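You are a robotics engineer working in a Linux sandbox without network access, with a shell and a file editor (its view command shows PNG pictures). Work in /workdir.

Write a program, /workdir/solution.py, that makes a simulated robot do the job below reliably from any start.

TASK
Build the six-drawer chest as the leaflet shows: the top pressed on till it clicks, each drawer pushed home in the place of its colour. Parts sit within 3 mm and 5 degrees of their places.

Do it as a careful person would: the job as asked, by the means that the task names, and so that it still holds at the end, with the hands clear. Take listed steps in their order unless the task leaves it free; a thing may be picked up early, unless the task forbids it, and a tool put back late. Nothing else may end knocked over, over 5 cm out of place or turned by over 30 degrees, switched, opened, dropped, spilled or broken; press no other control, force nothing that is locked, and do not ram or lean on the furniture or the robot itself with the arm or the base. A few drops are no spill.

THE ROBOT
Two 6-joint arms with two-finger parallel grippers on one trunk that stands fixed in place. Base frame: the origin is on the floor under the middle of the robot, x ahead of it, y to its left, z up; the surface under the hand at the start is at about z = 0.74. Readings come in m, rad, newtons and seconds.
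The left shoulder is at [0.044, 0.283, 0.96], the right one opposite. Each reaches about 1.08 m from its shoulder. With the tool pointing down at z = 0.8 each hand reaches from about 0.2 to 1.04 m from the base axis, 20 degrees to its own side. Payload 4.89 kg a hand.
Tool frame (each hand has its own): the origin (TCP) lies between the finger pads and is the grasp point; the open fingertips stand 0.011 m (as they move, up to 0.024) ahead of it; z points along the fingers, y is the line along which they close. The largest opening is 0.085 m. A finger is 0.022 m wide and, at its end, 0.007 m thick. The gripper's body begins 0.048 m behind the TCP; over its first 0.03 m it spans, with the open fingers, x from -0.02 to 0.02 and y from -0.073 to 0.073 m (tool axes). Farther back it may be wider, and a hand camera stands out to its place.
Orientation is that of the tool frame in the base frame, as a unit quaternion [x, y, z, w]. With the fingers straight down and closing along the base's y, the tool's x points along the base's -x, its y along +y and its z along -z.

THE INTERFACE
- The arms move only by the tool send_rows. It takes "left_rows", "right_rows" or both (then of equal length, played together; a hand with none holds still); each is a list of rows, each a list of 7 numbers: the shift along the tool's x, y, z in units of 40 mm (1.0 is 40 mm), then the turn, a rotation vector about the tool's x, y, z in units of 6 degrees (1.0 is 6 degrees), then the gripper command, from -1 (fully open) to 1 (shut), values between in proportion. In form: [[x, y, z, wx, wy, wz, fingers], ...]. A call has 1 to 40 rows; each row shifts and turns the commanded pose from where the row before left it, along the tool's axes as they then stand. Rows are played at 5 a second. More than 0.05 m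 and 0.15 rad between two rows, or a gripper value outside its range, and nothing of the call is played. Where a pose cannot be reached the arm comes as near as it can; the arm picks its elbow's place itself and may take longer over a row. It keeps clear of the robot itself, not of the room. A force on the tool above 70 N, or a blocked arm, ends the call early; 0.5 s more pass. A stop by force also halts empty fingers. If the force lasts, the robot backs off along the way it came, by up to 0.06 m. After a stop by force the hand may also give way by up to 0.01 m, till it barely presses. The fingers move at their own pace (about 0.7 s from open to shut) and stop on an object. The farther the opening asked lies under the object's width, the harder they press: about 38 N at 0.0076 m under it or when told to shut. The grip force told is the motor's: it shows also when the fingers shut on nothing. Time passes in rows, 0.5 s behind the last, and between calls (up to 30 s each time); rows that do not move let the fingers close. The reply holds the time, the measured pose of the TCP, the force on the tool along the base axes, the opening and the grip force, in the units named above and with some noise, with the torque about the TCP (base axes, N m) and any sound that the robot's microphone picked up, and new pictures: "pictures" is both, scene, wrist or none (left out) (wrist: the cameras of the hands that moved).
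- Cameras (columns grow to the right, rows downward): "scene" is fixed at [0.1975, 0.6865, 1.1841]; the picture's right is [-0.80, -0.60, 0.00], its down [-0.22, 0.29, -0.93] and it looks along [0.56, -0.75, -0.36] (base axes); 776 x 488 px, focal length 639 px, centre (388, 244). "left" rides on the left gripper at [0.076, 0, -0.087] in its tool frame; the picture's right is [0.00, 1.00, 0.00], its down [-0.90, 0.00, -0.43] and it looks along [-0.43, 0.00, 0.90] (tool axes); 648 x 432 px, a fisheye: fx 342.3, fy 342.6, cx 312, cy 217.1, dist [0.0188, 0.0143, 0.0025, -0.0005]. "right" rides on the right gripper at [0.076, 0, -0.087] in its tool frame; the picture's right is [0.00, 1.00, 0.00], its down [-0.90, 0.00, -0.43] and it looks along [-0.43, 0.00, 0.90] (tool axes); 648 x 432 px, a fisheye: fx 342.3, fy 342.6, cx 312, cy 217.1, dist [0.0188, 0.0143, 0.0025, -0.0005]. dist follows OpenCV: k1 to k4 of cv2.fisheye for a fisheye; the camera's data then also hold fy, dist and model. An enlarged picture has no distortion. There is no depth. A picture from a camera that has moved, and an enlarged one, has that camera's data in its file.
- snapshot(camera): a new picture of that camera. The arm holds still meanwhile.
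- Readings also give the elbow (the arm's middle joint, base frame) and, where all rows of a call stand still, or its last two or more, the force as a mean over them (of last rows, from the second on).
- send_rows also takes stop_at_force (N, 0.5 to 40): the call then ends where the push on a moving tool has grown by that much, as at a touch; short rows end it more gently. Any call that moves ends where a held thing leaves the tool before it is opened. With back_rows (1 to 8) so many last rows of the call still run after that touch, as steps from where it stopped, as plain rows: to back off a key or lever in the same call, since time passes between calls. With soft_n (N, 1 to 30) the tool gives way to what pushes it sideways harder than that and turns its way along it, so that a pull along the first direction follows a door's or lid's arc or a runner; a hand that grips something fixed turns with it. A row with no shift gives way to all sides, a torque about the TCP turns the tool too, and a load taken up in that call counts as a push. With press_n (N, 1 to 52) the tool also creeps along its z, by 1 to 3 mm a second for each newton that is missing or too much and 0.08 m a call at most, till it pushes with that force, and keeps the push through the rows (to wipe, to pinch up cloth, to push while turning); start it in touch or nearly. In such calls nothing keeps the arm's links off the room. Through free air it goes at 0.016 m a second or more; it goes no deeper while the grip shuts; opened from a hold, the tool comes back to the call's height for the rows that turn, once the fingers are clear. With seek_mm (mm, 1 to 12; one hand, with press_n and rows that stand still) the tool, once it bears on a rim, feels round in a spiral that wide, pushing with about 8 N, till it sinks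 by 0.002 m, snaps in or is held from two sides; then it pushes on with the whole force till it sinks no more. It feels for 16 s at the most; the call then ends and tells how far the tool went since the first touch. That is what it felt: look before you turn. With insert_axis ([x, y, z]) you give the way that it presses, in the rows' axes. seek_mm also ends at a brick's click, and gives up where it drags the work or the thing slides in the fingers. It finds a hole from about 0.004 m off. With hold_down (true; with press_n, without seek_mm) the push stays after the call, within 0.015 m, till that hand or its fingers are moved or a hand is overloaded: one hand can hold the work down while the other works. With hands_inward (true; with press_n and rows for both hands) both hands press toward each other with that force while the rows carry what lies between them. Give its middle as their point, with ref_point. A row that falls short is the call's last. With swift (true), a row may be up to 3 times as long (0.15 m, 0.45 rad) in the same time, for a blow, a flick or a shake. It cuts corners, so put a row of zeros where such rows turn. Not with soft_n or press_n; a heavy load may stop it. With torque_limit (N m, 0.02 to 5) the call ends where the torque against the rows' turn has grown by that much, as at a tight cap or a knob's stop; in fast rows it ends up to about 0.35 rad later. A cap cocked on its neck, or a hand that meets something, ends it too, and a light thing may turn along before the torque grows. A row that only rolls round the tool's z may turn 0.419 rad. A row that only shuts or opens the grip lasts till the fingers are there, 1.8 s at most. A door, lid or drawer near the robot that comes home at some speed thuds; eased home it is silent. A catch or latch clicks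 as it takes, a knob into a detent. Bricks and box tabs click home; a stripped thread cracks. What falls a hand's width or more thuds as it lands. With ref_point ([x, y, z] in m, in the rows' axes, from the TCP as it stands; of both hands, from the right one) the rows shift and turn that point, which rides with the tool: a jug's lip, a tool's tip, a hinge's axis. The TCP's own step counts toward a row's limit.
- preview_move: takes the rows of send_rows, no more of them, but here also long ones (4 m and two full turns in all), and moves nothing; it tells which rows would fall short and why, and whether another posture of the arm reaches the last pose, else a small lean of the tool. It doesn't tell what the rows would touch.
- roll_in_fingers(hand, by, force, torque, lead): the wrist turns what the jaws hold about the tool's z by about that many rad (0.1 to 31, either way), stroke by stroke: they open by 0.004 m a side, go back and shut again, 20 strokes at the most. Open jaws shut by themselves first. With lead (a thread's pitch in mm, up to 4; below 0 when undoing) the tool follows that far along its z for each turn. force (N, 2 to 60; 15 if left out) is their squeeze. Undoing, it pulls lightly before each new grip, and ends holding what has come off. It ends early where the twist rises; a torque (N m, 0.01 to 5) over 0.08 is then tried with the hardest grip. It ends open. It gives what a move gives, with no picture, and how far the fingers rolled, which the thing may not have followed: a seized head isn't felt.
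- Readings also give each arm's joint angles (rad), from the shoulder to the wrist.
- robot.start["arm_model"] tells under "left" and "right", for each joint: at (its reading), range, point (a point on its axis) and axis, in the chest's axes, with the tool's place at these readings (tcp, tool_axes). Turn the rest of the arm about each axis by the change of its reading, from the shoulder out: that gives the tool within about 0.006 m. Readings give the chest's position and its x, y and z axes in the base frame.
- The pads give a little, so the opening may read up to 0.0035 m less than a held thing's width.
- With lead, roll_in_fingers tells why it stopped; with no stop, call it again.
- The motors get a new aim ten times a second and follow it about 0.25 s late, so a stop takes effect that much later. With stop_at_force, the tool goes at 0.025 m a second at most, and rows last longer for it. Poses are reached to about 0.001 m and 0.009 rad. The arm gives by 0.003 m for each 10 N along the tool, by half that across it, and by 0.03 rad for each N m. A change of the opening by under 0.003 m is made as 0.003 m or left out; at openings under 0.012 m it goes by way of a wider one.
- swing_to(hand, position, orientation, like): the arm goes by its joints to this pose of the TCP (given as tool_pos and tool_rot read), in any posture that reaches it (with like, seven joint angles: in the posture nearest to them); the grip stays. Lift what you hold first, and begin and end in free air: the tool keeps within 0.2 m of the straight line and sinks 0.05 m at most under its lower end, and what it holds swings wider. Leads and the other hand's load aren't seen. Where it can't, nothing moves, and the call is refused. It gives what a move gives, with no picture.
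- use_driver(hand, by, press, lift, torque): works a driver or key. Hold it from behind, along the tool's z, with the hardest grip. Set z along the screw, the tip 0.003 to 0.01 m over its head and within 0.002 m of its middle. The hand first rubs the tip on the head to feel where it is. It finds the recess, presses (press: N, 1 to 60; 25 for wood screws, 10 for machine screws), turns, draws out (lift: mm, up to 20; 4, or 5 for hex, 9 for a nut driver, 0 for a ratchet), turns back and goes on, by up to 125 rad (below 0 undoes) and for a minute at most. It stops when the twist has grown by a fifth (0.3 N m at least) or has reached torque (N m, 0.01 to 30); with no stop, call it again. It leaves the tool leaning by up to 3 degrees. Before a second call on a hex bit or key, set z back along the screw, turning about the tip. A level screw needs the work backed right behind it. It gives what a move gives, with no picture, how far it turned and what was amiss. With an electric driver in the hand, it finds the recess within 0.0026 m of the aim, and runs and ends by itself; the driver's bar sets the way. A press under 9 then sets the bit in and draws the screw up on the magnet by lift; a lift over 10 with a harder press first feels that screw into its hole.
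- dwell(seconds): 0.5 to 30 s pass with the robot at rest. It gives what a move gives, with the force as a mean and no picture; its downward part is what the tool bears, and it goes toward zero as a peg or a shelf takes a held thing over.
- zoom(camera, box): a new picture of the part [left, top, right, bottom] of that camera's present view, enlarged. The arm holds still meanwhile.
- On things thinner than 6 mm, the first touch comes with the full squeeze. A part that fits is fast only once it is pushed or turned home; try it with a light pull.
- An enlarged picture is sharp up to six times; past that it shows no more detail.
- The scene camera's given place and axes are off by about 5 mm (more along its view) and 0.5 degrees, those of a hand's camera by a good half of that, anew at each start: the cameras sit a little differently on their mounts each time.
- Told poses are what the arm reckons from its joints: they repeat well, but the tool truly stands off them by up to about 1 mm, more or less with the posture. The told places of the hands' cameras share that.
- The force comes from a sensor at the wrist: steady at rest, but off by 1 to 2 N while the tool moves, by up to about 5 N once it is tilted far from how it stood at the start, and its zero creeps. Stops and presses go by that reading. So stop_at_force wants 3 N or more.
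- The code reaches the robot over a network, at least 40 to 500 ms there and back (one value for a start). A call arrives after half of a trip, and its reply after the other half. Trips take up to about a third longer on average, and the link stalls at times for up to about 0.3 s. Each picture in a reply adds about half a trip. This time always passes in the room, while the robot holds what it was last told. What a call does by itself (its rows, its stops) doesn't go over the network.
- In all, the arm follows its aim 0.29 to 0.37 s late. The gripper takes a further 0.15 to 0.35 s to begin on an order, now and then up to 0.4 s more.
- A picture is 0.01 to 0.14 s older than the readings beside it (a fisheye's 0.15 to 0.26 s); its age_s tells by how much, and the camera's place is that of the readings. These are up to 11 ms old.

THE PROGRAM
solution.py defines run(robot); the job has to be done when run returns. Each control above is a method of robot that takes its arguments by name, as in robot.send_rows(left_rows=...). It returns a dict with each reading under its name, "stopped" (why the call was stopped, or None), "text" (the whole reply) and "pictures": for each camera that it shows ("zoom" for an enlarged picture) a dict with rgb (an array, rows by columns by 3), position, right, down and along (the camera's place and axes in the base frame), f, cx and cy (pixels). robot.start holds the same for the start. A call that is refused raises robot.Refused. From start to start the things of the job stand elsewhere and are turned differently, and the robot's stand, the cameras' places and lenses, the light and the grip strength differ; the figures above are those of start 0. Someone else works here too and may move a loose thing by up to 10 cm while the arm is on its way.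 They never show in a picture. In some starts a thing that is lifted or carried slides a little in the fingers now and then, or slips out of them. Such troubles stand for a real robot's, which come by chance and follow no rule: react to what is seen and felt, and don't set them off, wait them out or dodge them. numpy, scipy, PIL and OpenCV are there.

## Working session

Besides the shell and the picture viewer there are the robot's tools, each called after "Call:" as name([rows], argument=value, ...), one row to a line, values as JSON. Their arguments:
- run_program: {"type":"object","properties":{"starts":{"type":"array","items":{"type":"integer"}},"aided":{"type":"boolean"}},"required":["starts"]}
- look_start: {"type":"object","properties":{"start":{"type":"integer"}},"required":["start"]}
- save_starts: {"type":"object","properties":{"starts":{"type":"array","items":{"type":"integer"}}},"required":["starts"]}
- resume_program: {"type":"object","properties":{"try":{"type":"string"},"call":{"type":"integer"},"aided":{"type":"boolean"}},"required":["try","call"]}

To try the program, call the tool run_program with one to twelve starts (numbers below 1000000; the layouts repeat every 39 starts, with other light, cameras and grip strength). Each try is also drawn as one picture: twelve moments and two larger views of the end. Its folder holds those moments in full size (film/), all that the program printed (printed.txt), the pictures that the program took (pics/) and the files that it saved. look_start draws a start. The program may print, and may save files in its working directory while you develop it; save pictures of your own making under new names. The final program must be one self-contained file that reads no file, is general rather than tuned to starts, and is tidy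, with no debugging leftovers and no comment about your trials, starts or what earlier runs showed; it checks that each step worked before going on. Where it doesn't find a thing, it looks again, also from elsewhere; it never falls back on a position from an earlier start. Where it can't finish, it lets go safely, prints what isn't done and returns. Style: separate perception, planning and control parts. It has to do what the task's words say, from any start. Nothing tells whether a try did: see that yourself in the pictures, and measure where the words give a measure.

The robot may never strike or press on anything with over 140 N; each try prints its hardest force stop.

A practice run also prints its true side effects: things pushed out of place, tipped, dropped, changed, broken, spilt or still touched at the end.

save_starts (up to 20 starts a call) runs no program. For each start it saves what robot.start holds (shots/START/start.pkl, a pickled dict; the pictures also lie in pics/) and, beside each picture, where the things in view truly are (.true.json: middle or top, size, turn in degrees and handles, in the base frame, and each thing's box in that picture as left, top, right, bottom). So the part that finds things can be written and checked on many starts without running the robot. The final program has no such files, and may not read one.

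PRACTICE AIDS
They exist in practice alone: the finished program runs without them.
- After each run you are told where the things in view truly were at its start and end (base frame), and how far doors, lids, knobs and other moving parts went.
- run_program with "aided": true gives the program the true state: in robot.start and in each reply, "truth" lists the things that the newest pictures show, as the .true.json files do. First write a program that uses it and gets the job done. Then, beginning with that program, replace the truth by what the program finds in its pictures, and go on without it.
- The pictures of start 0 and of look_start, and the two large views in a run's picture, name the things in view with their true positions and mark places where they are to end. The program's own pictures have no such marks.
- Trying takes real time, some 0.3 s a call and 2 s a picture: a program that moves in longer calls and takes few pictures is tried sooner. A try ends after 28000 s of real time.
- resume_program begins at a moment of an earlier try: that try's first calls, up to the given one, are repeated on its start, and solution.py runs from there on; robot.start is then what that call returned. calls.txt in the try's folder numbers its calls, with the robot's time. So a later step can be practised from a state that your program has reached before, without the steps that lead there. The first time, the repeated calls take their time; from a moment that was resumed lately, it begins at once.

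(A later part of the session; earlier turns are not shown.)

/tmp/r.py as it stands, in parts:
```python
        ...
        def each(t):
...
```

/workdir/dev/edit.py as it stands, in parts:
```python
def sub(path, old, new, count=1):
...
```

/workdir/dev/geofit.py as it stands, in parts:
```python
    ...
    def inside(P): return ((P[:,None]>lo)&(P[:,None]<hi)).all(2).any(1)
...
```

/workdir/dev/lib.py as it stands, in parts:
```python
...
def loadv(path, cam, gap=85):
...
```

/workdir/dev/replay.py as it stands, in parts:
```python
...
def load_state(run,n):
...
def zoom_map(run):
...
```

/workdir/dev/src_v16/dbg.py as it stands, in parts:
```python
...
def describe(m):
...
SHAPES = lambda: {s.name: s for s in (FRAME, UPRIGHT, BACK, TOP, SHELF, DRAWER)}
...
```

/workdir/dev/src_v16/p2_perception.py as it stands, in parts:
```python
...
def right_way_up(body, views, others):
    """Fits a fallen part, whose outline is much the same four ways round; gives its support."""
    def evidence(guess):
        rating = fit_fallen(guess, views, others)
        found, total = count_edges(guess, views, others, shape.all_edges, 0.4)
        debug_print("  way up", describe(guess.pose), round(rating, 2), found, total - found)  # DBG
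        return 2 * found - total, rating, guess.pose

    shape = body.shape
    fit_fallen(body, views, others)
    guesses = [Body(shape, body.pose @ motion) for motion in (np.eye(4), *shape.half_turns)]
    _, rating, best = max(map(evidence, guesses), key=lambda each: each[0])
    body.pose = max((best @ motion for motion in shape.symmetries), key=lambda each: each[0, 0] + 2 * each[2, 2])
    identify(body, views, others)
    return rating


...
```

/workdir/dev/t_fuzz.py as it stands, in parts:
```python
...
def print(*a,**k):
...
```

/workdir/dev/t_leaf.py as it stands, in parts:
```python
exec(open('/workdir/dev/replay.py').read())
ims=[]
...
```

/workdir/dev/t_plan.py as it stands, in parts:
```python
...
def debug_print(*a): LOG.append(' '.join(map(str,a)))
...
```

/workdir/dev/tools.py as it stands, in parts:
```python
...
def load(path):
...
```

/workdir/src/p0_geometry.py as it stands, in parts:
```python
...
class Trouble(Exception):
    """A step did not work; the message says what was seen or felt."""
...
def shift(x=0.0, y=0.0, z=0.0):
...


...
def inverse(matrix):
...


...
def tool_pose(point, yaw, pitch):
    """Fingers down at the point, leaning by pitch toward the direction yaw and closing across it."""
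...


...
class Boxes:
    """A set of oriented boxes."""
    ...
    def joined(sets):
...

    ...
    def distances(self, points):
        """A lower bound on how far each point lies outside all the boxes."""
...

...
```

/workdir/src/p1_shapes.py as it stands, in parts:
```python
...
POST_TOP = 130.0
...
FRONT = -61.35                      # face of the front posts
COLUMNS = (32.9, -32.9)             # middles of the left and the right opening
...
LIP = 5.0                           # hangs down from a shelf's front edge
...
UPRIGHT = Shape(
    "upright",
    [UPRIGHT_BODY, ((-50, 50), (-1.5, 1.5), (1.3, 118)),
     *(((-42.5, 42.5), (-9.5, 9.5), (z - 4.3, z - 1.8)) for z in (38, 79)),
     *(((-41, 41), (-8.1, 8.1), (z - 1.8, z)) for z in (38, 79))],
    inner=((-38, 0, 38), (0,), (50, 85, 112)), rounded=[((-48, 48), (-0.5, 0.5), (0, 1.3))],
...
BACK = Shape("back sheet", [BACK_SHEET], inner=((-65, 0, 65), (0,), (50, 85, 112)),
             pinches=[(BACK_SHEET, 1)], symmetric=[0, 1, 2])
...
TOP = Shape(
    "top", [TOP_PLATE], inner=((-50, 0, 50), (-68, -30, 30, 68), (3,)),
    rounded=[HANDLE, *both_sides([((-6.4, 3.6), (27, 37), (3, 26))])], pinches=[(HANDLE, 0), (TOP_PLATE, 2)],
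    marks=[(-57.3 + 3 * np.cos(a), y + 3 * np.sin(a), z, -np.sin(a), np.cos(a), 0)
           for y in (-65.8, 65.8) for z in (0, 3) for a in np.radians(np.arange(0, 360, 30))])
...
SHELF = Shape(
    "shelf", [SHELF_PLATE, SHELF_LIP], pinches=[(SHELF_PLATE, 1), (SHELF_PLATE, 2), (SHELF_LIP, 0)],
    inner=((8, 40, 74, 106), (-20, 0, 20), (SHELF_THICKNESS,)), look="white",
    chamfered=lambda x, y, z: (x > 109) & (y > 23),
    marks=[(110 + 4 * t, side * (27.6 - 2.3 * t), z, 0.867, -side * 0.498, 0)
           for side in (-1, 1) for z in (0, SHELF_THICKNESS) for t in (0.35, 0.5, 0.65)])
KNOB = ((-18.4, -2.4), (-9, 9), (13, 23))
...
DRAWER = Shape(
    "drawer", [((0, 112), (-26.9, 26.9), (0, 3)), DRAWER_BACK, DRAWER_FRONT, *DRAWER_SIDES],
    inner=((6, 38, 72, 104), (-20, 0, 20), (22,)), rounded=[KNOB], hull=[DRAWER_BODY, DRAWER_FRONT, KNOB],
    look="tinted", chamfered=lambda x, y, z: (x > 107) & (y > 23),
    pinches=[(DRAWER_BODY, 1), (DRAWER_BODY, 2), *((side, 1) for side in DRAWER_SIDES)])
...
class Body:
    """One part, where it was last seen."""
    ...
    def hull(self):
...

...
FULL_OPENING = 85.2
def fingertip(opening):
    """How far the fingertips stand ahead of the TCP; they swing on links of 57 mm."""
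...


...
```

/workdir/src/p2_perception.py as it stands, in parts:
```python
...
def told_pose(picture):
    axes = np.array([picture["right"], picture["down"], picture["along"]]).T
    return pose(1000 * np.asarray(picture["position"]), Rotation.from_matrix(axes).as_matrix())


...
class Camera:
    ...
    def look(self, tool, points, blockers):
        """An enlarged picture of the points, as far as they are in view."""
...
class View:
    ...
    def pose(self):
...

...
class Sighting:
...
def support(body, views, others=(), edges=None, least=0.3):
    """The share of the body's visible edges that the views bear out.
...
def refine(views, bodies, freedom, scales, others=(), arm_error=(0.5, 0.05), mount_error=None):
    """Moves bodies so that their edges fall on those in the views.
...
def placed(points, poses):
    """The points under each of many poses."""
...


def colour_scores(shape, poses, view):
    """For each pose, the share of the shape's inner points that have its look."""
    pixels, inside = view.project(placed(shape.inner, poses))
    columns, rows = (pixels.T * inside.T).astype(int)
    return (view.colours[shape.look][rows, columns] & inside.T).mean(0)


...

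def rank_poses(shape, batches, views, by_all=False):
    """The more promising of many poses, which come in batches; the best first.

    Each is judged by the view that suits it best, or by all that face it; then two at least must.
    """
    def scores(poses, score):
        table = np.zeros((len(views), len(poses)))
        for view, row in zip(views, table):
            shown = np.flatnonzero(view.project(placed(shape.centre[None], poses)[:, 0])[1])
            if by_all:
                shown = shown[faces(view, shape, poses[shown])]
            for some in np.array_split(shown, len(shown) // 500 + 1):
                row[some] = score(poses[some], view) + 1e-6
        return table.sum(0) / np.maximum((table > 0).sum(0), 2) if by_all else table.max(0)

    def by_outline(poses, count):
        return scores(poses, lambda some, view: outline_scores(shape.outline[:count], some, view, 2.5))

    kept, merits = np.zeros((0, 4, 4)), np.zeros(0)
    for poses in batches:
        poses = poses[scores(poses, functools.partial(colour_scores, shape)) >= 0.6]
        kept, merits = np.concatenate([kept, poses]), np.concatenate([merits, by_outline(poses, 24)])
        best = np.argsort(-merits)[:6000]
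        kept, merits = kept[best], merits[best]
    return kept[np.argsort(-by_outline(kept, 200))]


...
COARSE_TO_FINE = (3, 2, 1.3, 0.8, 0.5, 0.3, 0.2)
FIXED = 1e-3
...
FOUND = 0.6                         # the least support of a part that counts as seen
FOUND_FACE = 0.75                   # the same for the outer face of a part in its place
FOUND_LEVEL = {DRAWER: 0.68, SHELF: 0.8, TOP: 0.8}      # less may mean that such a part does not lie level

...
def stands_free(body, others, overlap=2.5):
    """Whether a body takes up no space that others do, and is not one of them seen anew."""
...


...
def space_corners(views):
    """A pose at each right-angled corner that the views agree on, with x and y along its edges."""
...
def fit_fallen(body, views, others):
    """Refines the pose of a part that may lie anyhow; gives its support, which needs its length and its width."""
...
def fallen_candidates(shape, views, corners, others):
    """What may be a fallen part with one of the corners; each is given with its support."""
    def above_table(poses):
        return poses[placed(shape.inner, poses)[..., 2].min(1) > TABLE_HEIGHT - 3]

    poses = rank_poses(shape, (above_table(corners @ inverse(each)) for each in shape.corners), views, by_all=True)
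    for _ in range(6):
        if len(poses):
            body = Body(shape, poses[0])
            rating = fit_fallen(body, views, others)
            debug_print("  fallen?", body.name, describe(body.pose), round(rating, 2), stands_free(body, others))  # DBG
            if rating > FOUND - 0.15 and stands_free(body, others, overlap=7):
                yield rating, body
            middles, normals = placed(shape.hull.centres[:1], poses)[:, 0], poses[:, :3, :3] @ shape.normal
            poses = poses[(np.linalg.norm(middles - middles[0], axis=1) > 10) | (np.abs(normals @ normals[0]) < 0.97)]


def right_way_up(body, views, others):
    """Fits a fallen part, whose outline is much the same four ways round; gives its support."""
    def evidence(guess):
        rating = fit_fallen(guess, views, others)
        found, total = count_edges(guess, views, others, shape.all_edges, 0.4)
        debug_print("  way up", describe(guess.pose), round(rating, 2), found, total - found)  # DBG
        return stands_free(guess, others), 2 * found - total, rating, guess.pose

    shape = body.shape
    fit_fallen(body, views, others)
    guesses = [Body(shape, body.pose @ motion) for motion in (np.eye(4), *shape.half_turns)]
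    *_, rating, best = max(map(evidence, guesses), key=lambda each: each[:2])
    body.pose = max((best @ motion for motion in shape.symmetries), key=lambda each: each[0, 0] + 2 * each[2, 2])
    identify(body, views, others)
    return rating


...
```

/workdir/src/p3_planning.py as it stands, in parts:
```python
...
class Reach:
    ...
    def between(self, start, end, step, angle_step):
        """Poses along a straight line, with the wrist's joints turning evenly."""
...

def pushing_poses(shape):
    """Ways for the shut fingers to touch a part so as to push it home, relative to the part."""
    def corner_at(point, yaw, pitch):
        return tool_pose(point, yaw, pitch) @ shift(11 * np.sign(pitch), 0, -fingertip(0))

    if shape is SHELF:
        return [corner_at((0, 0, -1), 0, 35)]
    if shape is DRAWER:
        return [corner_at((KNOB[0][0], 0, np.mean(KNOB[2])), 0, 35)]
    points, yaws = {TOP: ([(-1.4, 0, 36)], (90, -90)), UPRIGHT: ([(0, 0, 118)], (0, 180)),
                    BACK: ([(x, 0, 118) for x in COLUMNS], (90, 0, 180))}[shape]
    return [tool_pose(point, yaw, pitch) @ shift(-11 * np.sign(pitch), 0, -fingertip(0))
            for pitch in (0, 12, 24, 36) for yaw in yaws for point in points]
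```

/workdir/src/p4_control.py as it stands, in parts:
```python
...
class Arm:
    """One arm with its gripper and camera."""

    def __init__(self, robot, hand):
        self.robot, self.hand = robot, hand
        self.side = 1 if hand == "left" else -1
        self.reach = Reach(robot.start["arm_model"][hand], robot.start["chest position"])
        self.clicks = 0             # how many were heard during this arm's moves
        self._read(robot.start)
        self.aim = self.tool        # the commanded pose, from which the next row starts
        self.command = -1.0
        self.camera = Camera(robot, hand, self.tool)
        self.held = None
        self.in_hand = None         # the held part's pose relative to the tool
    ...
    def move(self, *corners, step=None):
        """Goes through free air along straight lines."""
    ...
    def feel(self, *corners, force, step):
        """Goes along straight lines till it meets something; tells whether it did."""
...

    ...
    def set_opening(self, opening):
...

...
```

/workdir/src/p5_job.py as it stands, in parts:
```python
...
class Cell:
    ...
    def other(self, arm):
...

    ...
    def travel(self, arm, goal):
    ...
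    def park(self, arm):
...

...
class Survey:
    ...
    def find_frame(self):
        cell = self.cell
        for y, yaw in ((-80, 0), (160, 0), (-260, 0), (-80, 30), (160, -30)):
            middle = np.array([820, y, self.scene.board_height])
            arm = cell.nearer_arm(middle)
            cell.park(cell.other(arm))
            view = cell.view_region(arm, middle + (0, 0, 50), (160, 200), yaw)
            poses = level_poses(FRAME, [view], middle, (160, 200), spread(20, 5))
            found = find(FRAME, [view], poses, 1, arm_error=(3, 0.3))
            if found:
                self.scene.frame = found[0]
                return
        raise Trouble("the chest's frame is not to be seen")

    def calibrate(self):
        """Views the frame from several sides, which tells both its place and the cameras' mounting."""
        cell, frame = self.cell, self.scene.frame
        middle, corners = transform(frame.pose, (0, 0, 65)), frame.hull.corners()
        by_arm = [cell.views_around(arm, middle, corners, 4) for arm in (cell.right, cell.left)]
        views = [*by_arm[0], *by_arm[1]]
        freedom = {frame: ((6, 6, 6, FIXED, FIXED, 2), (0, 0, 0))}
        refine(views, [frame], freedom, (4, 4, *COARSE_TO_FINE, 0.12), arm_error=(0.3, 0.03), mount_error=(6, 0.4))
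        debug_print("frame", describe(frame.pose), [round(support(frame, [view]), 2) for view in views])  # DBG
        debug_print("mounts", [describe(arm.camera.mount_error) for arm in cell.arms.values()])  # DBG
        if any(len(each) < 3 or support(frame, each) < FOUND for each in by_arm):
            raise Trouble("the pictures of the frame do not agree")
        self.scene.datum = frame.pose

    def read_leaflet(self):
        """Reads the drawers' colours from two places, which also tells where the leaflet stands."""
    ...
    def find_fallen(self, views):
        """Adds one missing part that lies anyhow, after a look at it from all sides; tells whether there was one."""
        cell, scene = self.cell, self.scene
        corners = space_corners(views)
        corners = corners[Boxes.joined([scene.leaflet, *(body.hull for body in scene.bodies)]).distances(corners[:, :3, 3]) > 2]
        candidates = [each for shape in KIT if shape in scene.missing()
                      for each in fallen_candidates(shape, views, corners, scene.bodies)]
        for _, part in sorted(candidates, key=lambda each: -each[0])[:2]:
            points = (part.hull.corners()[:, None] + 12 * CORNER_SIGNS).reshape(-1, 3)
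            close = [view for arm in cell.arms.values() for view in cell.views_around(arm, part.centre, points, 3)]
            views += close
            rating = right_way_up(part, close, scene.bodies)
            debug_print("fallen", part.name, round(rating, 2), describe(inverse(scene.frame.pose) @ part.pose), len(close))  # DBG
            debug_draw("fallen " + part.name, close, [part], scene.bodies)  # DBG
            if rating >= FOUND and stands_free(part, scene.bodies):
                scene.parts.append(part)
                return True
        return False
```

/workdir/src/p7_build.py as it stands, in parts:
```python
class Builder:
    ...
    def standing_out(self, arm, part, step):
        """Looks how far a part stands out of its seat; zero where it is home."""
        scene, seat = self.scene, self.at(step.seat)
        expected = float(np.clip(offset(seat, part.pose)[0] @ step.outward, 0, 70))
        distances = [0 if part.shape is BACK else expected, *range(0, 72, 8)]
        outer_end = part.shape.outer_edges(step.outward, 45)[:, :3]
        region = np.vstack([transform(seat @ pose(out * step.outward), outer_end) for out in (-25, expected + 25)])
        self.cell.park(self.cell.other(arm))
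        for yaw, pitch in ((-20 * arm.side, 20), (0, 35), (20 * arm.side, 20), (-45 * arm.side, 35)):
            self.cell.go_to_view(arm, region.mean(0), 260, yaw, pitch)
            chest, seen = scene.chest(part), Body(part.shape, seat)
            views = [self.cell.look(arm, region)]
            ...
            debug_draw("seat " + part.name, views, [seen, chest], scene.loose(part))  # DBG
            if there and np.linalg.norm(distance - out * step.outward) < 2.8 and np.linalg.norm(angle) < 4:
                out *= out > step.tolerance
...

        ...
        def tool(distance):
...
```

```bash
cd /workdir && cat dev/edit.py && cat > /tmp/e1.py <<'E'
exec(open('/workdir/dev/edit.py').read())
sub('src/p5_job.py','''        """Views the frame from several sides, which tells both its place and the cameras' mounting."""
        cell, frame = self.cell, self.scene.frame
''','''        """Views the frame from several sides, which tells both its place and the cameras' mounting.

        The pictures tell its height least well, so that is felt, and they are fitted once more.
        """
        def fit(height_spread):
            freedom = {frame: ((6, 6, height_spread, FIXED, FIXED, 2), (0, 0, 0))}
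            refine(views, [frame], freedom, (4, 4, *COARSE_TO_FINE, 0.12), arm_error=(0.3, 0.03), mount_error=(6, 0.4))
            debug_print("frame", describe(frame.pose), [round(support(frame, [view]), 2) for view in views])  # DBG
            debug_print("mounts", [describe(arm.camera.mount_error) for arm in cell.arms.values()])  # DBG
            if any(len(each) < 3 or support(frame, each) < FOUND for each in by_arm):
                raise Trouble("the pictures of the frame do not agree")

        cell, frame = self.cell, self.scene.frame
''')
sub('src/p5_job.py','''        freedom = {frame: ((6, 6, 6, FIXED, FIXED, 2), (0, 0, 0))}
        refine(views, [frame], freedom, (4, 4, *COARSE_TO_FINE, 0.12), arm_error=(0.3, 0.03), mount_error=(6, 0.4))
        debug_print("frame", describe(frame.pose), [round(support(frame, [view]), 2) for view in views])  # DBG
        debug_print("mounts", [describe(arm.camera.mount_error) for arm in cell.arms.values()])  # DBG
        if any(len(each) < 3 or support(frame, each) < FOUND for each in by_arm):
            raise Trouble("the pictures of the frame do not agree")
        self.scene.datum = frame.pose
''','''        fit(6)
        frame.pose = shift(z=np.mean([self.feel_height(arm) for arm in (cell.left, cell.right)])) @ frame.pose
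        fit(FIXED)
        self.scene.datum = frame.pose

    def feel_height(self, arm):
        """Touches the frame's middle front post; gives how much higher it is than it was thought to be."""
        cell, give = self.cell, 0.4
        touch = self.scene.frame.pose @ tip_edge_at((FRONT + 6, 0, POST_TOP), 0, 40, lower=True)
        cell.park(cell.other(arm))
        arm.set_opening(0)
        cell.travel(arm, shift(z=150) @ touch)
        arm.move(shift(z=12) @ touch, step=30)
        met = arm.feel(shift(z=-8) @ touch, force=3, step=1)
        higher = (arm.tool @ inverse(touch) @ self.scene.frame.pose)[2, 3] - self.scene.frame.pose[2, 3]
        arm.move(shift(z=150) @ touch)
        arm.set_opening(FULL_OPENING)
        if not met:
            raise Trouble("the frame's post is not felt where it is seen")
        return higher + give
''')
E
grep -n "def sub" -A8 dev/edit.py | head -3
```

```text
def sub(path, old, new, count=1):
    path='/workdir/src/'+path if not path.startswith('/') else path
    s=open(path).read(); assert s.count(old)>=1, (path, old[:80]); open(path,'w').write(s.replace(old,new,count))
def between(path, first, last, new):
    path='/workdir/src/'+path if not path.startswith('/') else path
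    s=open(path).read(); a=s.index(first); b=s.index(last,a) if last else len(s); open(path,'w').write(s[:a]+new+s[b:])
1:def sub(path, old, new, count=1):
2-    path='/workdir/src/'+path if not path.startswith('/') else path
3-    s=open(path).read(); assert s.count(old)>=1, (path, old[:80]); open(path,'w').write(s.replace(old,new,count))
```

```bash
cd /workdir && sed -i "s#'src/p5_job.py'#'p5_job.py'#" /tmp/e1.py && python3 - <<'E'
s=open('/tmp/e1.py').read()
s=s.replace('tip_edge_at((FRONT + 6, 0, POST_TOP), 0, 40, lower=True)','touching_down((FRONT + 6, 0, POST_TOP), 0, 40)')
s=s.replace('(arm.tool @ inverse(touch) @ self.scene.frame.pose)[2, 3] - self.scene.frame.pose[2, 3]','arm.tool[2, 3] - touch[2, 3] + Arm.GIVE')
s=s.replace('cell, give = self.cell, 0.4','cell = self.cell').replace('return higher + give','return higher')
s+='''
sub('p4_control.py','''+"'''"+'''    """One arm with its gripper and camera."""

'''+"''','''"+'''    """One arm with its gripper and camera."""

    GIVE = 0.4                      # how far the arm has yielded when a light touch has stopped it

'''+"''')\n"
open('/tmp/e1.py','w').write(s)
E
python3 /tmp/e1.py && cat > /tmp/e2.py <<'E'
exec(open('/workdir/dev/edit.py').read())
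between('p3_planning.py','def pushing_poses',None,'''def touching_down(point, yaw, pitch):
    """The shut fingers with the lowest edge of their tips at the point."""
    return tool_pose(point, yaw, pitch) @ shift(-11 * np.sign(pitch), 0, -fingertip(0))


def pushing_poses(shape):
    """Ways for the shut fingers to touch a part so as to push it home, relative to the part.

    The foremost edge of the tips meets a shelf or a drawer low down: riding over it would tip it.
    """
    if shape in (SHELF, DRAWER):
        point = (0, 0, 1.5 - LIP) if shape is SHELF else (KNOB[0][0], 0, KNOB[2][0] + 3)
        return [tool_pose(point, 0, 35) @ shift(11, 0, -fingertip(0))]
    points, yaws = {TOP: ([(-1.4, 0, 36)], (90, -90)), UPRIGHT: ([(0, 0, 118)], (0, 180)),
                    BACK: ([(x, 0, 118) for x in COLUMNS], (90, 0, 180))}[shape]
    return [touching_down(point, yaw, pitch) for pitch in (0, 12, 24, 36) for yaw in yaws for point in points]
''')
sub('p7_build.py','np.linalg.norm(distance - out * step.outward) < 2.8','np.linalg.norm(distance - out * step.outward) < 4')
# the fallen finder
sub('p2_perception.py','''def colour_scores(shape, poses, view):
    """For each pose, the share of the shape's inner points that have its look."""''','''def colour_scores(shape, look, poses, view):
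    """For each pose, the share of the shape's inner points that have the look."""''')
sub('p2_perception.py','return (view.colours[shape.look][rows, columns] & inside.T).mean(0)','return (view.colours[look][rows, columns] & inside.T).mean(0)')
sub('p2_perception.py','''def rank_poses(shape, batches, views, by_all=False):
    """The more promising of many poses, which come in batches; the best first.

    Each is judged by the view that suits it best, or by all that face it; then two at least must.
    """''','''def rank_poses(shape, batches, views, fallen=False):
    """The more promising of many poses, which come in batches; the best first.

    A level pose is judged by the view that suits it best, a fallen one by all that face it, and two
    at least must. Shelves are shiny: they look white only as long as they lie level.
    """''')
sub('p2_perception.py','            if by_all:\n','            if fallen:\n')
sub('p2_perception.py','2) if by_all else table.max(0)','2) if fallen else table.max(0)')
sub('p2_perception.py','''    kept, merits = np.zeros((0, 4, 4)), np.zeros(0)
''','''    look = "grey" if fallen and shape is SHELF else shape.look
    kept, merits = np.zeros((0, 4, 4)), np.zeros(0)
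''')
sub('p2_perception.py','functools.partial(colour_scores, shape))','functools.partial(colour_scores, shape, look))')
between('p2_perception.py','    poses = rank_poses(shape, (above_table','def right_way_up','''    poses = rank_poses(shape, (above_table(corners @ inverse(each)) for each in shape.corners), views, fallen=True)
    for _ in range(18):
        if len(poses):
            body = Body(shape, poses[0])
            if stands_free(body, others, 2 * LEANING):
                rating = fit_fallen(body, views, others)
                debug_print("  fallen?", body.name, describe(body.pose), round(rating, 2), stands_free(body, others, LEANING))  # DBG
                if rating > FOUND_FALLEN - 0.2 and stands_free(body, others, LEANING):
                    yield rating, body
            middles, normals = placed(shape.hull.centres[:1], poses)[:, 0], poses[:, :3, :3] @ shape.normal
            poses = poses[(np.linalg.norm(middles - middles[0], axis=1) > 10) | (np.abs(normals @ normals[0]) < 0.97)]


''')
sub('p2_perception.py','''        return stands_free(guess, others), 2 * found - total, rating, guess.pose''','''        return found - 3 * (total - found), rating, guess.pose''')
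sub('p2_perception.py','''    *_, rating, best = max(map(evidence, guesses), key=lambda each: each[:2])''','''    _, rating, best = max(map(evidence, guesses), key=lambda each: each[0])''')
sub('p2_perception.py','''FOUND_LEVEL = {''','''FOUND_FALLEN = 0.7                  # the same for a part that may lie anyhow
LEANING = 6.0                       # how far such a part may seem to reach into what it leans on
FOUND_LEVEL = {''')
sub('p5_job.py','''        corners = corners[Boxes.joined([scene.leaflet, *(body.hull for body in scene.bodies)]).distances(corners[:, :3, 3]) > 2]
''','''        for boxes, margin in ((scene.leaflet, 20), (Boxes.joined(body.hull for body in scene.bodies), 2)):
            corners = corners[boxes.distances(corners[:, :3, 3]) > margin]
''')
sub('p5_job.py','if rating >= FOUND and stands_free(part, scene.bodies):','if rating >= FOUND_FALLEN and stands_free(part, scene.bodies, LEANING):')
E
python3 /tmp/e2.py && cat > dev/t_ramp.py <<'E'
"""t_ramp.py RUN first last SHAPE n: the fallen finder on the first n pictures after a checkpoint"""
exec(open('/workdir/dev/replay.py').read())
def load_views(run,a,b,cams,mid):
    zs=zoom_map(run); out=[]
    for c in zs:
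        if a<c<=b:
            d=json.load(open(zs[c].replace('.png','.json')))
            hand='left' if (np.array(d['position'])+0.43*np.array(d['along']))[1]>0.0 else 'right'
            out.append(loadv(zs[c],cams[hand]))
    return out
run,a,b,shape=sys.argv[1],int(sys.argv[2]),int(sys.argv[3]),SHAPES()[sys.argv[4]]
sc,cams,st,bodies=load_state(run,b)
if len(sys.argv)>5: sc.parts=sc.parts[:-1]
views=load_views(run,a,b,cams,0)[:10]
t=time.process_time()
corners=space_corners(views)
for boxes, margin in ((sc.leaflet, 20), (Boxes.joined(body.hull for body in sc.bodies), 2)):
    corners = corners[boxes.distances(corners[:, :3, 3]) > margin]
c=list(fallen_candidates(shape,views,corners,sc.bodies))
print('cpu',round(time.process_time()-t),[(round(r,2),describe(p.pose)) for r,p in sorted(c,key=lambda e:-e[0])[:3]])
E
export OMP_NUM_THREADS=1; python3 dev/t_ramp.py 025_start50 467 564 shelf; python3 dev/t_ramp.py 025_start50 260 296 shelf x | tail -1;  python3 dev/t_ramp.py 025_start50 596 632 shelf x | tail -1; python3 dev/t_ramp.py 025_start50 642 678 shelf x | tail -1; grep -n "stood down\|surveyed again" runs/025_start43/log.txt runs/025_start42/log.txt runs/025_start57/log.txt runs/025_start58/log.txt | cut -c1-100
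```

```text
  fallen? shelf (867.96 -195.37 779.91 | -88.99 3.48 178.69) 0.46 False
  fallen? shelf (748.61 -160.49 783.18 | -17.36 -89.41 -162.78) 0.65 True
  fallen? shelf (885.28 -190.11 834.85 | 88.96 0.73 -179.95) 0.45 False
  fallen? shelf (746.73 -171.41 773.33 | 137.67 -79.47 39.07) 0.6 False
  fallen? shelf (785.04 -37.78 883.06 | -1.05 7.13 -90.38) 0.5 False
  fallen? shelf (723.89 -85.73 753.88 | 0.44 -58.88 0.16) 0.95 True
  fallen? shelf (885.33 -191.20 841.08 | -83.42 1.34 179.63) 0.62 False
  fallen? shelf (848.86 -208.87 872.33 | 91.39 -2.63 -178.98) 0.59 True
  fallen? shelf (760.98 -177.26 840.75 | 98.68 -6.33 92.78) 0.41 False
  fallen? shelf (973.86 -409.84 863.14 | -135.73 -1.64 -103.35) 0.42 True
  fallen? shelf (963.50 -503.89 771.56 | 179.58 -59.35 -12.47) 0.52 True
  fallen? shelf (766.70 -152.47 740.04 | 175.74 -85.58 4.87) 0.57 False
  fallen? shelf (750.21 -168.64 779.47 | 109.45 -86.38 69.42) 0.54 True
  fallen? shelf (840.78 -212.91 883.42 | 91.61 -2.29 -178.91) 0.59 True
  fallen? shelf (742.51 -167.27 797.55 | 111.59 -85.25 66.23) 0.56 True
  fallen? shelf (749.58 -82.33 760.18 | 18.48 -80.75 -19.76) 0.3 True
cpu 7 [(np.float64(0.95), '(723.89 -85.73 753.88 | 0.44 -58.88 0.16)'), (np.float64(0.65), '(748.61 -160.49 783.18 | -17.36 -89.41 -162.78)'), (np.float64(0.59), '(848.86 -208.87 872.33 | 91.39 -2.63 -178.98)')]
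cpu 7 [(np.float64(0.76), '(691.78 -152.74 762.09 | 178.30 -27.15 0.13)'), (np.float64(0.74), '(757.19 -86.05 772.52 | 36.72 -89.58 -35.26)'), (np.float64(0.66), '(858.84 -205.65 813.41 | -94.42 -1.78 -179.46)')]
cpu 6 [(np.float64(0.9), '(670.06 -85.16 756.25 | -0.41 -27.58 -0.53)'), (np.float64(0.68), '(748.48 -160.37 783.14 | -5.70 -89.32 -174.62)'), (np.float64(0.62), '(848.17 -208.93 872.45 | 91.38 -2.96 -178.89)')]
cpu 7 [(np.float64(0.91), '(754.99 -83.71 751.71 | -0.63 -2.06 -179.75)'), (np.float64(0.79), '(755.75 -83.21 758.33 | 178.79 -0.42 -179.66)'), (np.float64(0.78), '(755.70 -83.15 758.57 | 178.85 -0.49 -179.65)')]
runs/025_start43/log.txt:268:[ 759] CHECKPOINT call 280 t=546.0 stood down
runs/025_start43/log.txt:354:[ 867] CHECKPOINT call 316 t=None surveyed again
runs/025_start43/log.txt:358:[ 890] CHECKPOINT call 317 t=633.3 stood down
runs/025_start43/log.txt:376:[ 917] CHECKPOINT call 328 t=None surveyed again
runs/025_start42/log.txt:60:[ 185] CHECKPOINT call 49 t=94.7 stood down
runs/025_start42/log.txt:101:[ 215] CHECKPOINT call 60 t=None surveyed again
runs/025_start42/log.txt:156:[ 411] CHECKPOINT call 127 t=256.5 stood down
runs/025_start42/log.txt:209:[ 524] CHECKPOINT call 163 t=None surveyed again
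runs/025_start42/log.txt:213:[ 556] CHECKPOINT call 172 t=365.7 stood down
runs/025_start42/log.txt:266:[ 656] CHECKPOINT call 208 t=None surveyed again
runs/025_start42/log.txt:270:[ 687] CHECKPOINT call 217 t=469.6 stood down
runs/025_start42/log.txt:307:[ 714] CHECKPOINT call 228 t=None surveyed again
runs/025_start42/log.txt:312:[ 742] CHECKPOINT call 236 t=512.6 stood down
runs/025_start42/log.txt:353:[ 806] CHECKPOINT call 258 t=None surveyed again
runs/025_start42/log.txt:357:[ 833] CHECKPOINT call 267 t=580.0 stood down
runs/025_start42/log.txt:394:[ 864] CHECKPOINT call 278 t=None surveyed again
runs/025_start42/log.txt:631:[1844] CHECKPOINT call 588 t=1270.4 stood down
runs/025_start42/log.txt:643:[1866] CHECKPOINT call 599 t=None surveyed again
runs/025_start42/log.txt:672:[1962] CHECKPOINT call 636 t=1372.0 stood down
runs/025_start42/log.txt:680:[1988] CHECKPOINT call 647 t=None surveyed again
runs/025_start57/log.txt:186:[ 571] CHECKPOINT call 205 t=427.0 stood down
runs/025_start57/log.txt:213:[ 599] CHECKPOINT call 216 t=None surveyed again
runs/025_start57/log.txt:248:[ 698] CHECKPOINT call 252 t=520.0 stood down
runs/025_start57/log.txt:274:[ 727] CHECKPOINT call 263 t=None surveyed again
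runs/025_start57/log.txt:305:[ 822] CHECKPOINT call 297 t=609.6 stood down
runs/025_start57/log.txt:326:[ 849] CHECKPOINT call 308 t=None surveyed again
runs/025_start58/log.txt:276:[ 897] CHECKPOINT call 306 t=652.3 stood down
runs/025_start58/log.txt:290:[ 926] CHECKPOINT call 317 t=None surveyed again
runs/025_start58/log.txt:419:[1392] CHECKPOINT call 467 t=1003.4 stood down
runs/025_start58/log.txt:425:[1419] CHECKPOINT call 478 t=None surveyed again
runs/025_start58/log.txt:469:[1566] CHECKPOINT call 524 t=1121.4 stood down
runs/025_start58/log.txt:475:[1595] CHECKPOINT call 535 t=None surveyed again
```

```bash
cd /workdir; ls; ls dev; wc -l src/*.py
```

```text
dev
pics
runs
shots
solution.py
src
start0
base.py
build.py
e1.py
e2.py
e3.py
e4.py
e5.py
edit.py
fake.py
fallen_0.pkl
fallen_12.pkl
fallen_13.pkl
fallen_5.pkl
g_frame.py
g_parts.py
g_parts2.py
geofit.py
kin.py
lg.sh
lib.py
mk_inject.sh
mont.py
plan_all.sh
replay.py
solution_v15.py
src_mid
src_v15
src_v16
t_corner.py
t_fallen.py
t_fallen2.py
t_fallen3.py
t_first.py
t_front.py
t_fuzz.py
t_leaf.py
t_plan.py
t_ramp.py
t_search.py
t_seat.py
t_seat2.py
t_survey.py
tools.py
x_carry.py
x_drag.py
x_drop.py
x_inject_body.py
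x_preview.py
x_room.py
x_touch.py
x_which.py
    68 src/dbg.py
   159 src/p0_geometry.py
   224 src/p1_shapes.py
   589 src/p2_perception.py
   456 src/p3_planning.py
   142 src/p4_control.py
   250 src/p5_job.py
   267 src/p6_handle.py
   272 src/p7_build.py
  2427 total
```

```bash
cd /workdir; cat src/p5_job.py
```

```text
# ======================================================================================
# The job
# ======================================================================================

class Cell:
    """Both arms and the scene: safe travel, and looking at things."""

    def __init__(self, robot):
        self.robot = robot
        self.arms = {hand: Arm(robot, hand) for hand in ("left", "right")}
        self.left, self.right = self.arms.values()
        self.scene = Scene()

    @property
    def clicks(self):
        return self.left.clicks + self.right.clicks

    def other(self, arm):
        return self.right if arm is self.left else self.left

    def clearance_for(self, arm):
        """A function that tells how clear the arm and its load would be at a tool pose."""
        obstacles = Boxes.joined([self.scene.obstacles(arm.held), self.scene.walls])
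        neighbour = self.other(arm).boxes()

        def clearance(tool):
            load = [arm.held.shape.hull.at(tool @ arm.in_hand)] if arm.held else []
            moving = Boxes.joined([arm.boxes(tool), *load])
            return min(moving.clearance(obstacles), moving.clearance(neighbour) - 12)
        return clearance

    def route(self, arm, goal):
        return plan_route(arm.reach, arm.aim, goal, self.clearance_for(arm))

    def travel(self, arm, goal):
        corners = self.route(arm, goal)
        if corners is None and not self.other(arm).held:
            self.park(self.other(arm))
            corners = self.route(arm, goal)
        if corners is None:
            raise Trouble(f"the {arm.hand} arm has no free way to {goal[:3, 3].round()}")
        arm.move(*corners)

    def home(self, arm):
        """Where an arm waits: out of the other's way, and the right one clear of the window."""
        middle = self.scene.frame.pose[1, 3] if self.scene.frame else 0
        return tool_pose((470, middle + (500 if arm is self.left else -280), 1120), 0, 0)

    def park(self, arm):
        home = self.home(arm)
        if np.linalg.norm(offset(arm.tool, home)[0]) > 10:
            corners = self.route(arm, home)
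            if corners is None:
                raise Trouble(f"the {arm.hand} arm has no free way back")
            arm.move(*corners)

    def look(self, arm, points):
        blockers = Boxes.joined(gripper_boxes(each.opening).at(each.tool) for each in self.arms.values())
        return arm.camera.look(arm.tool, points, blockers)

    def viewpoints(self, arm, target, distances, yaw, pitch):
        """The poses from which the arm can view the target, the near ones in the given direction first."""
        clearance = self.clearance_for(arm)
        choices = sorted(itertools.product(spread(90, 15), range(0, 60, 10), distances),
                         key=lambda each: np.hypot((each[0] - yaw) / 2, each[1] - pitch) + each[2] / 4)
        tools = (viewing_pose(target, *choice) for choice in choices)
        return (tool for tool in tools if arm.reach.spare(tool) > 10 and clearance(tool) > 15)

    def go_to_view(self, arm, target, distance, yaw=0, pitch=10):
        for tool in itertools.islice(self.viewpoints(arm, target, distance + np.array([0, 45, 90]), yaw, pitch), 10):
            corners = self.route(arm, tool)
            if corners:
                return arm.move(*corners)
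        raise Trouble(f"the {arm.hand} camera finds no place to view {np.round(target)} from")

    def view_region(self, arm, middle, half_size, yaw=0, pitch=10):
        """A picture of a level rectangle."""
        self.go_to_view(arm, middle, 430, yaw, pitch)
        return self.look(arm, middle + grid((-1, 1), (-1, 1), (0,)) * (*half_size, 0))

    def views_around(self, arm, middle, points, count):
        """Pictures of the points from up to count sides that differ as much as they can."""
        self.park(self.other(arm))
        tools = most_different(list(self.viewpoints(arm, middle, [360, 440], 0, 0)), count)
        views = []
        for tool in sorted(tools, key=lambda each: arm.side * heading(each @ turn(y=180))):
            corners = self.route(arm, tool)
            if corners:
                arm.move(*corners)
                views.append(self.look(arm, points))
        return views

    def nearer_arm(self, point):
        return self.left if point[1] > 0 else self.right


class Survey:
    """Finds the frame, calibrates the cameras on it, finds the parts and reads the leaflet."""

    def __init__(self, cell):
        self.cell, self.scene = cell, cell.scene

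    def run(self):
        for _ in range(3):
            try:
                self.find_frame()
                self.calibrate()
                self.read_leaflet()
                self.find_parts()
                break
            except Trouble as trouble:
                print(f"The survey: {trouble}")
        else:
            raise Trouble("the survey did not succeed")
        self.scene.note_homes()

    def find_frame(self):
        cell = self.cell
        for y, yaw in ((-80, 0), (160, 0), (-260, 0), (-80, 30), (160, -30)):
            middle = np.array([820, y, self.scene.board_height])
            arm = cell.nearer_arm(middle)
            cell.park(cell.other(arm))
            view = cell.view_region(arm, middle + (0, 0, 50), (160, 200), yaw)
            poses = level_poses(FRAME, [view], middle, (160, 200), spread(20, 5))
            found = find(FRAME, [view], poses, 1, arm_error=(3, 0.3))
            if found:
                self.scene.frame = found[0]
                return
        raise Trouble("the chest's frame is not to be seen")

    def calibrate(self):
        """Views the frame from several sides, which tells both its place and the cameras' mounting.

        The pictures tell its height least well, so that is felt, and they are fitted once more.
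        """
        def fit(height_spread):
            freedom = {frame: ((6, 6, height_spread, FIXED, FIXED, 2), (0, 0, 0))}
            refine(views, [frame], freedom, (4, 4, *COARSE_TO_FINE, 0.12), arm_error=(0.3, 0.03), mount_error=(6, 0.4))
            debug_print("frame", describe(frame.pose), [round(support(frame, [view]), 2) for view in views])  # DBG
            debug_print("mounts", [describe(arm.camera.mount_error) for arm in cell.arms.values()])  # DBG
            if any(len(each) < 3 or support(frame, each) < FOUND for each in by_arm):
                raise Trouble("the pictures of the frame do not agree")

        cell, frame = self.cell, self.scene.frame
        middle, corners = transform(frame.pose, (0, 0, 65)), frame.hull.corners()
        by_arm = [cell.views_around(arm, middle, corners, 4) for arm in (cell.right, cell.left)]
        views = [*by_arm[0], *by_arm[1]]
        fit(6)
        frame.pose = shift(z=np.mean([self.feel_height(arm) for arm in (cell.left, cell.right)])) @ frame.pose
        fit(FIXED)
        self.scene.datum = frame.pose

    def feel_height(self, arm):
        """Touches the frame's middle front post; gives how much higher it is than it was thought to be."""
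        cell = self.cell
        touch = self.scene.frame.pose @ touching_down((FRONT + 6, 0, POST_TOP), 0, 40)
        cell.park(cell.other(arm))
        arm.set_opening(0)
        cell.travel(arm, shift(z=150) @ touch)
        arm.move(shift(z=12) @ touch, step=30)
        met = arm.feel(shift(z=-8) @ touch, force=3, step=1)
        higher = arm.tool[2, 3] - touch[2, 3] + Arm.GIVE
        arm.move(shift(z=150) @ touch)
        arm.set_opening(FULL_OPENING)
        if not met:
            raise Trouble("the frame's post is not felt where it is seen")
        return higher

    def read_leaflet(self):
        """Reads the drawers' colours from two places, which also tells where the leaflet stands."""
        cell, frame = self.cell, self.scene.frame
        readings, sightlines = [], []
        for y, yaw in ((-250, 0), (-250, -30), (-400, 0), (-100, 0), (-250, 30), (100, 0), (300, 0), (300, 30)):
            middle = transform(frame.pose, (150, y, 40))
            arm = cell.nearer_arm(middle)
            cell.park(cell.other(arm))
            cell.go_to_view(arm, middle, 330, yaw, 30)
            wide = cell.look(arm, middle + np.array([(0, -170, -40), (0, 170, 60)]))
            glimpse = read_leaflet(wide, least_fill=0.1)
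            if not glimpse:
                continue
            spot = wide.pose[:3, 3] + 330 * wide.ray(glimpse[1])
            close = cell.look(arm, spot + np.array([(0, -55, 0), (0, 55, 0)]))
            reading = read_leaflet(close, least_fill=0.3)
            if reading:
                readings.append(reading[0])
                sightlines.append((close.pose[:3, 3], close.ray(reading[1])))
                if readings.count(reading[0]) == 2:
                    drawing = triangulate(sightlines)
                    self.scene.colours = reading[0]
                    self.scene.leaflet = LEAFLET.at(pose(drawing))
                    debug_print("leaflet", reading[0], drawing.round())  # DBG
                    return
        raise Trouble("the leaflet's drawing of the finished chest cannot be read")

    def find_parts(self):
        """Looks all over the board, and from other sides as long as a loose part is missing."""
        cell, scene = self.cell, self.scene
        remembered, scene.parts = scene.loose(), scene.built_in()
        scene.surveyed = False
        views = []
        for sweep, (yaw, x) in enumerate(((0, -80), (0, 90), (35, -40), (-35, -120), (-35, 90))):
            for y in (-380, -220, -40, 180, 340)[::-1 if sweep % 2 else 1]:
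                middle = transform(scene.frame.pose, (x, y, 20))
                arm = cell.nearer_arm(middle)
                cell.park(cell.other(arm))
                views.append(cell.view_region(arm, middle, (170, 170), yaw))
            self.find_resting(views[-5:], remembered)
            while sweep and scene.missing() and self.find_fallen(views):
                self.find_resting(views[:5], remembered)
            if not scene.missing():
                break
        else:
            print("Not seen:", ", ".join(shape.name for shape in scene.missing()))
        scene.surveyed = True

    def find_resting(self, views, remembered):
        """Adds the missing parts that are where they were, or that rest level on the board or on their stands."""
        scene = self.scene
        for shape in KIT:
            likely = [part.pose for part in remembered if part.shape is shape and stands_free(part, scene.bodies)]
            middle = transform(scene.frame.pose, (-70, 0, RISER_HEIGHT if shape is SHELF else 0))
            racks_known = remembered and shape in (UPRIGHT, BACK)
            for yaws in (spread(180, 5)[:-1],) if shape is DRAWER else (spread(15, 5), spread(90, 5)[:-1]):
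                count = scene.missing().count(shape)
                if count:
                    poses = level_poses(shape, [] if racks_known else views, middle, (220, 520), yaws, scene.bodies)
                    found = find(shape, views, poses, count, scene.bodies, likely)
                    scene.parts, likely = scene.parts + found, []
                    debug_print("found", [(each.name, describe(inverse(scene.frame.pose) @ each.pose)) for each in found])  # DBG

    def find_fallen(self, views):
        """Adds one missing part that lies anyhow, after a look at it from all sides; tells whether there was one."""
        cell, scene = self.cell, self.scene
        corners = space_corners(views)
        for boxes, margin in ((scene.leaflet, 20), (Boxes.joined(body.hull for body in scene.bodies), 2)):
            corners = corners[boxes.distances(corners[:, :3, 3]) > margin]
        candidates = [each for shape in KIT if shape in scene.missing()
                      for each in fallen_candidates(shape, views, corners, scene.bodies)]
        for _, part in sorted(candidates, key=lambda each: -each[0])[:2]:
            points = (part.hull.corners()[:, None] + 12 * CORNER_SIGNS).reshape(-1, 3)
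            close = [view for arm in cell.arms.values() for view in cell.views_around(arm, part.centre, points, 3)]
            views += close
            rating = right_way_up(part, close, scene.bodies)
            debug_print("fallen", part.name, round(rating, 2), describe(inverse(scene.frame.pose) @ part.pose), len(close))  # DBG
            debug_draw("fallen " + part.name, close, [part], scene.bodies)  # DBG
            if rating >= FOUND_FALLEN and stands_free(part, scene.bodies, LEANING):
                scene.parts.append(part)
                return True
        return False
```

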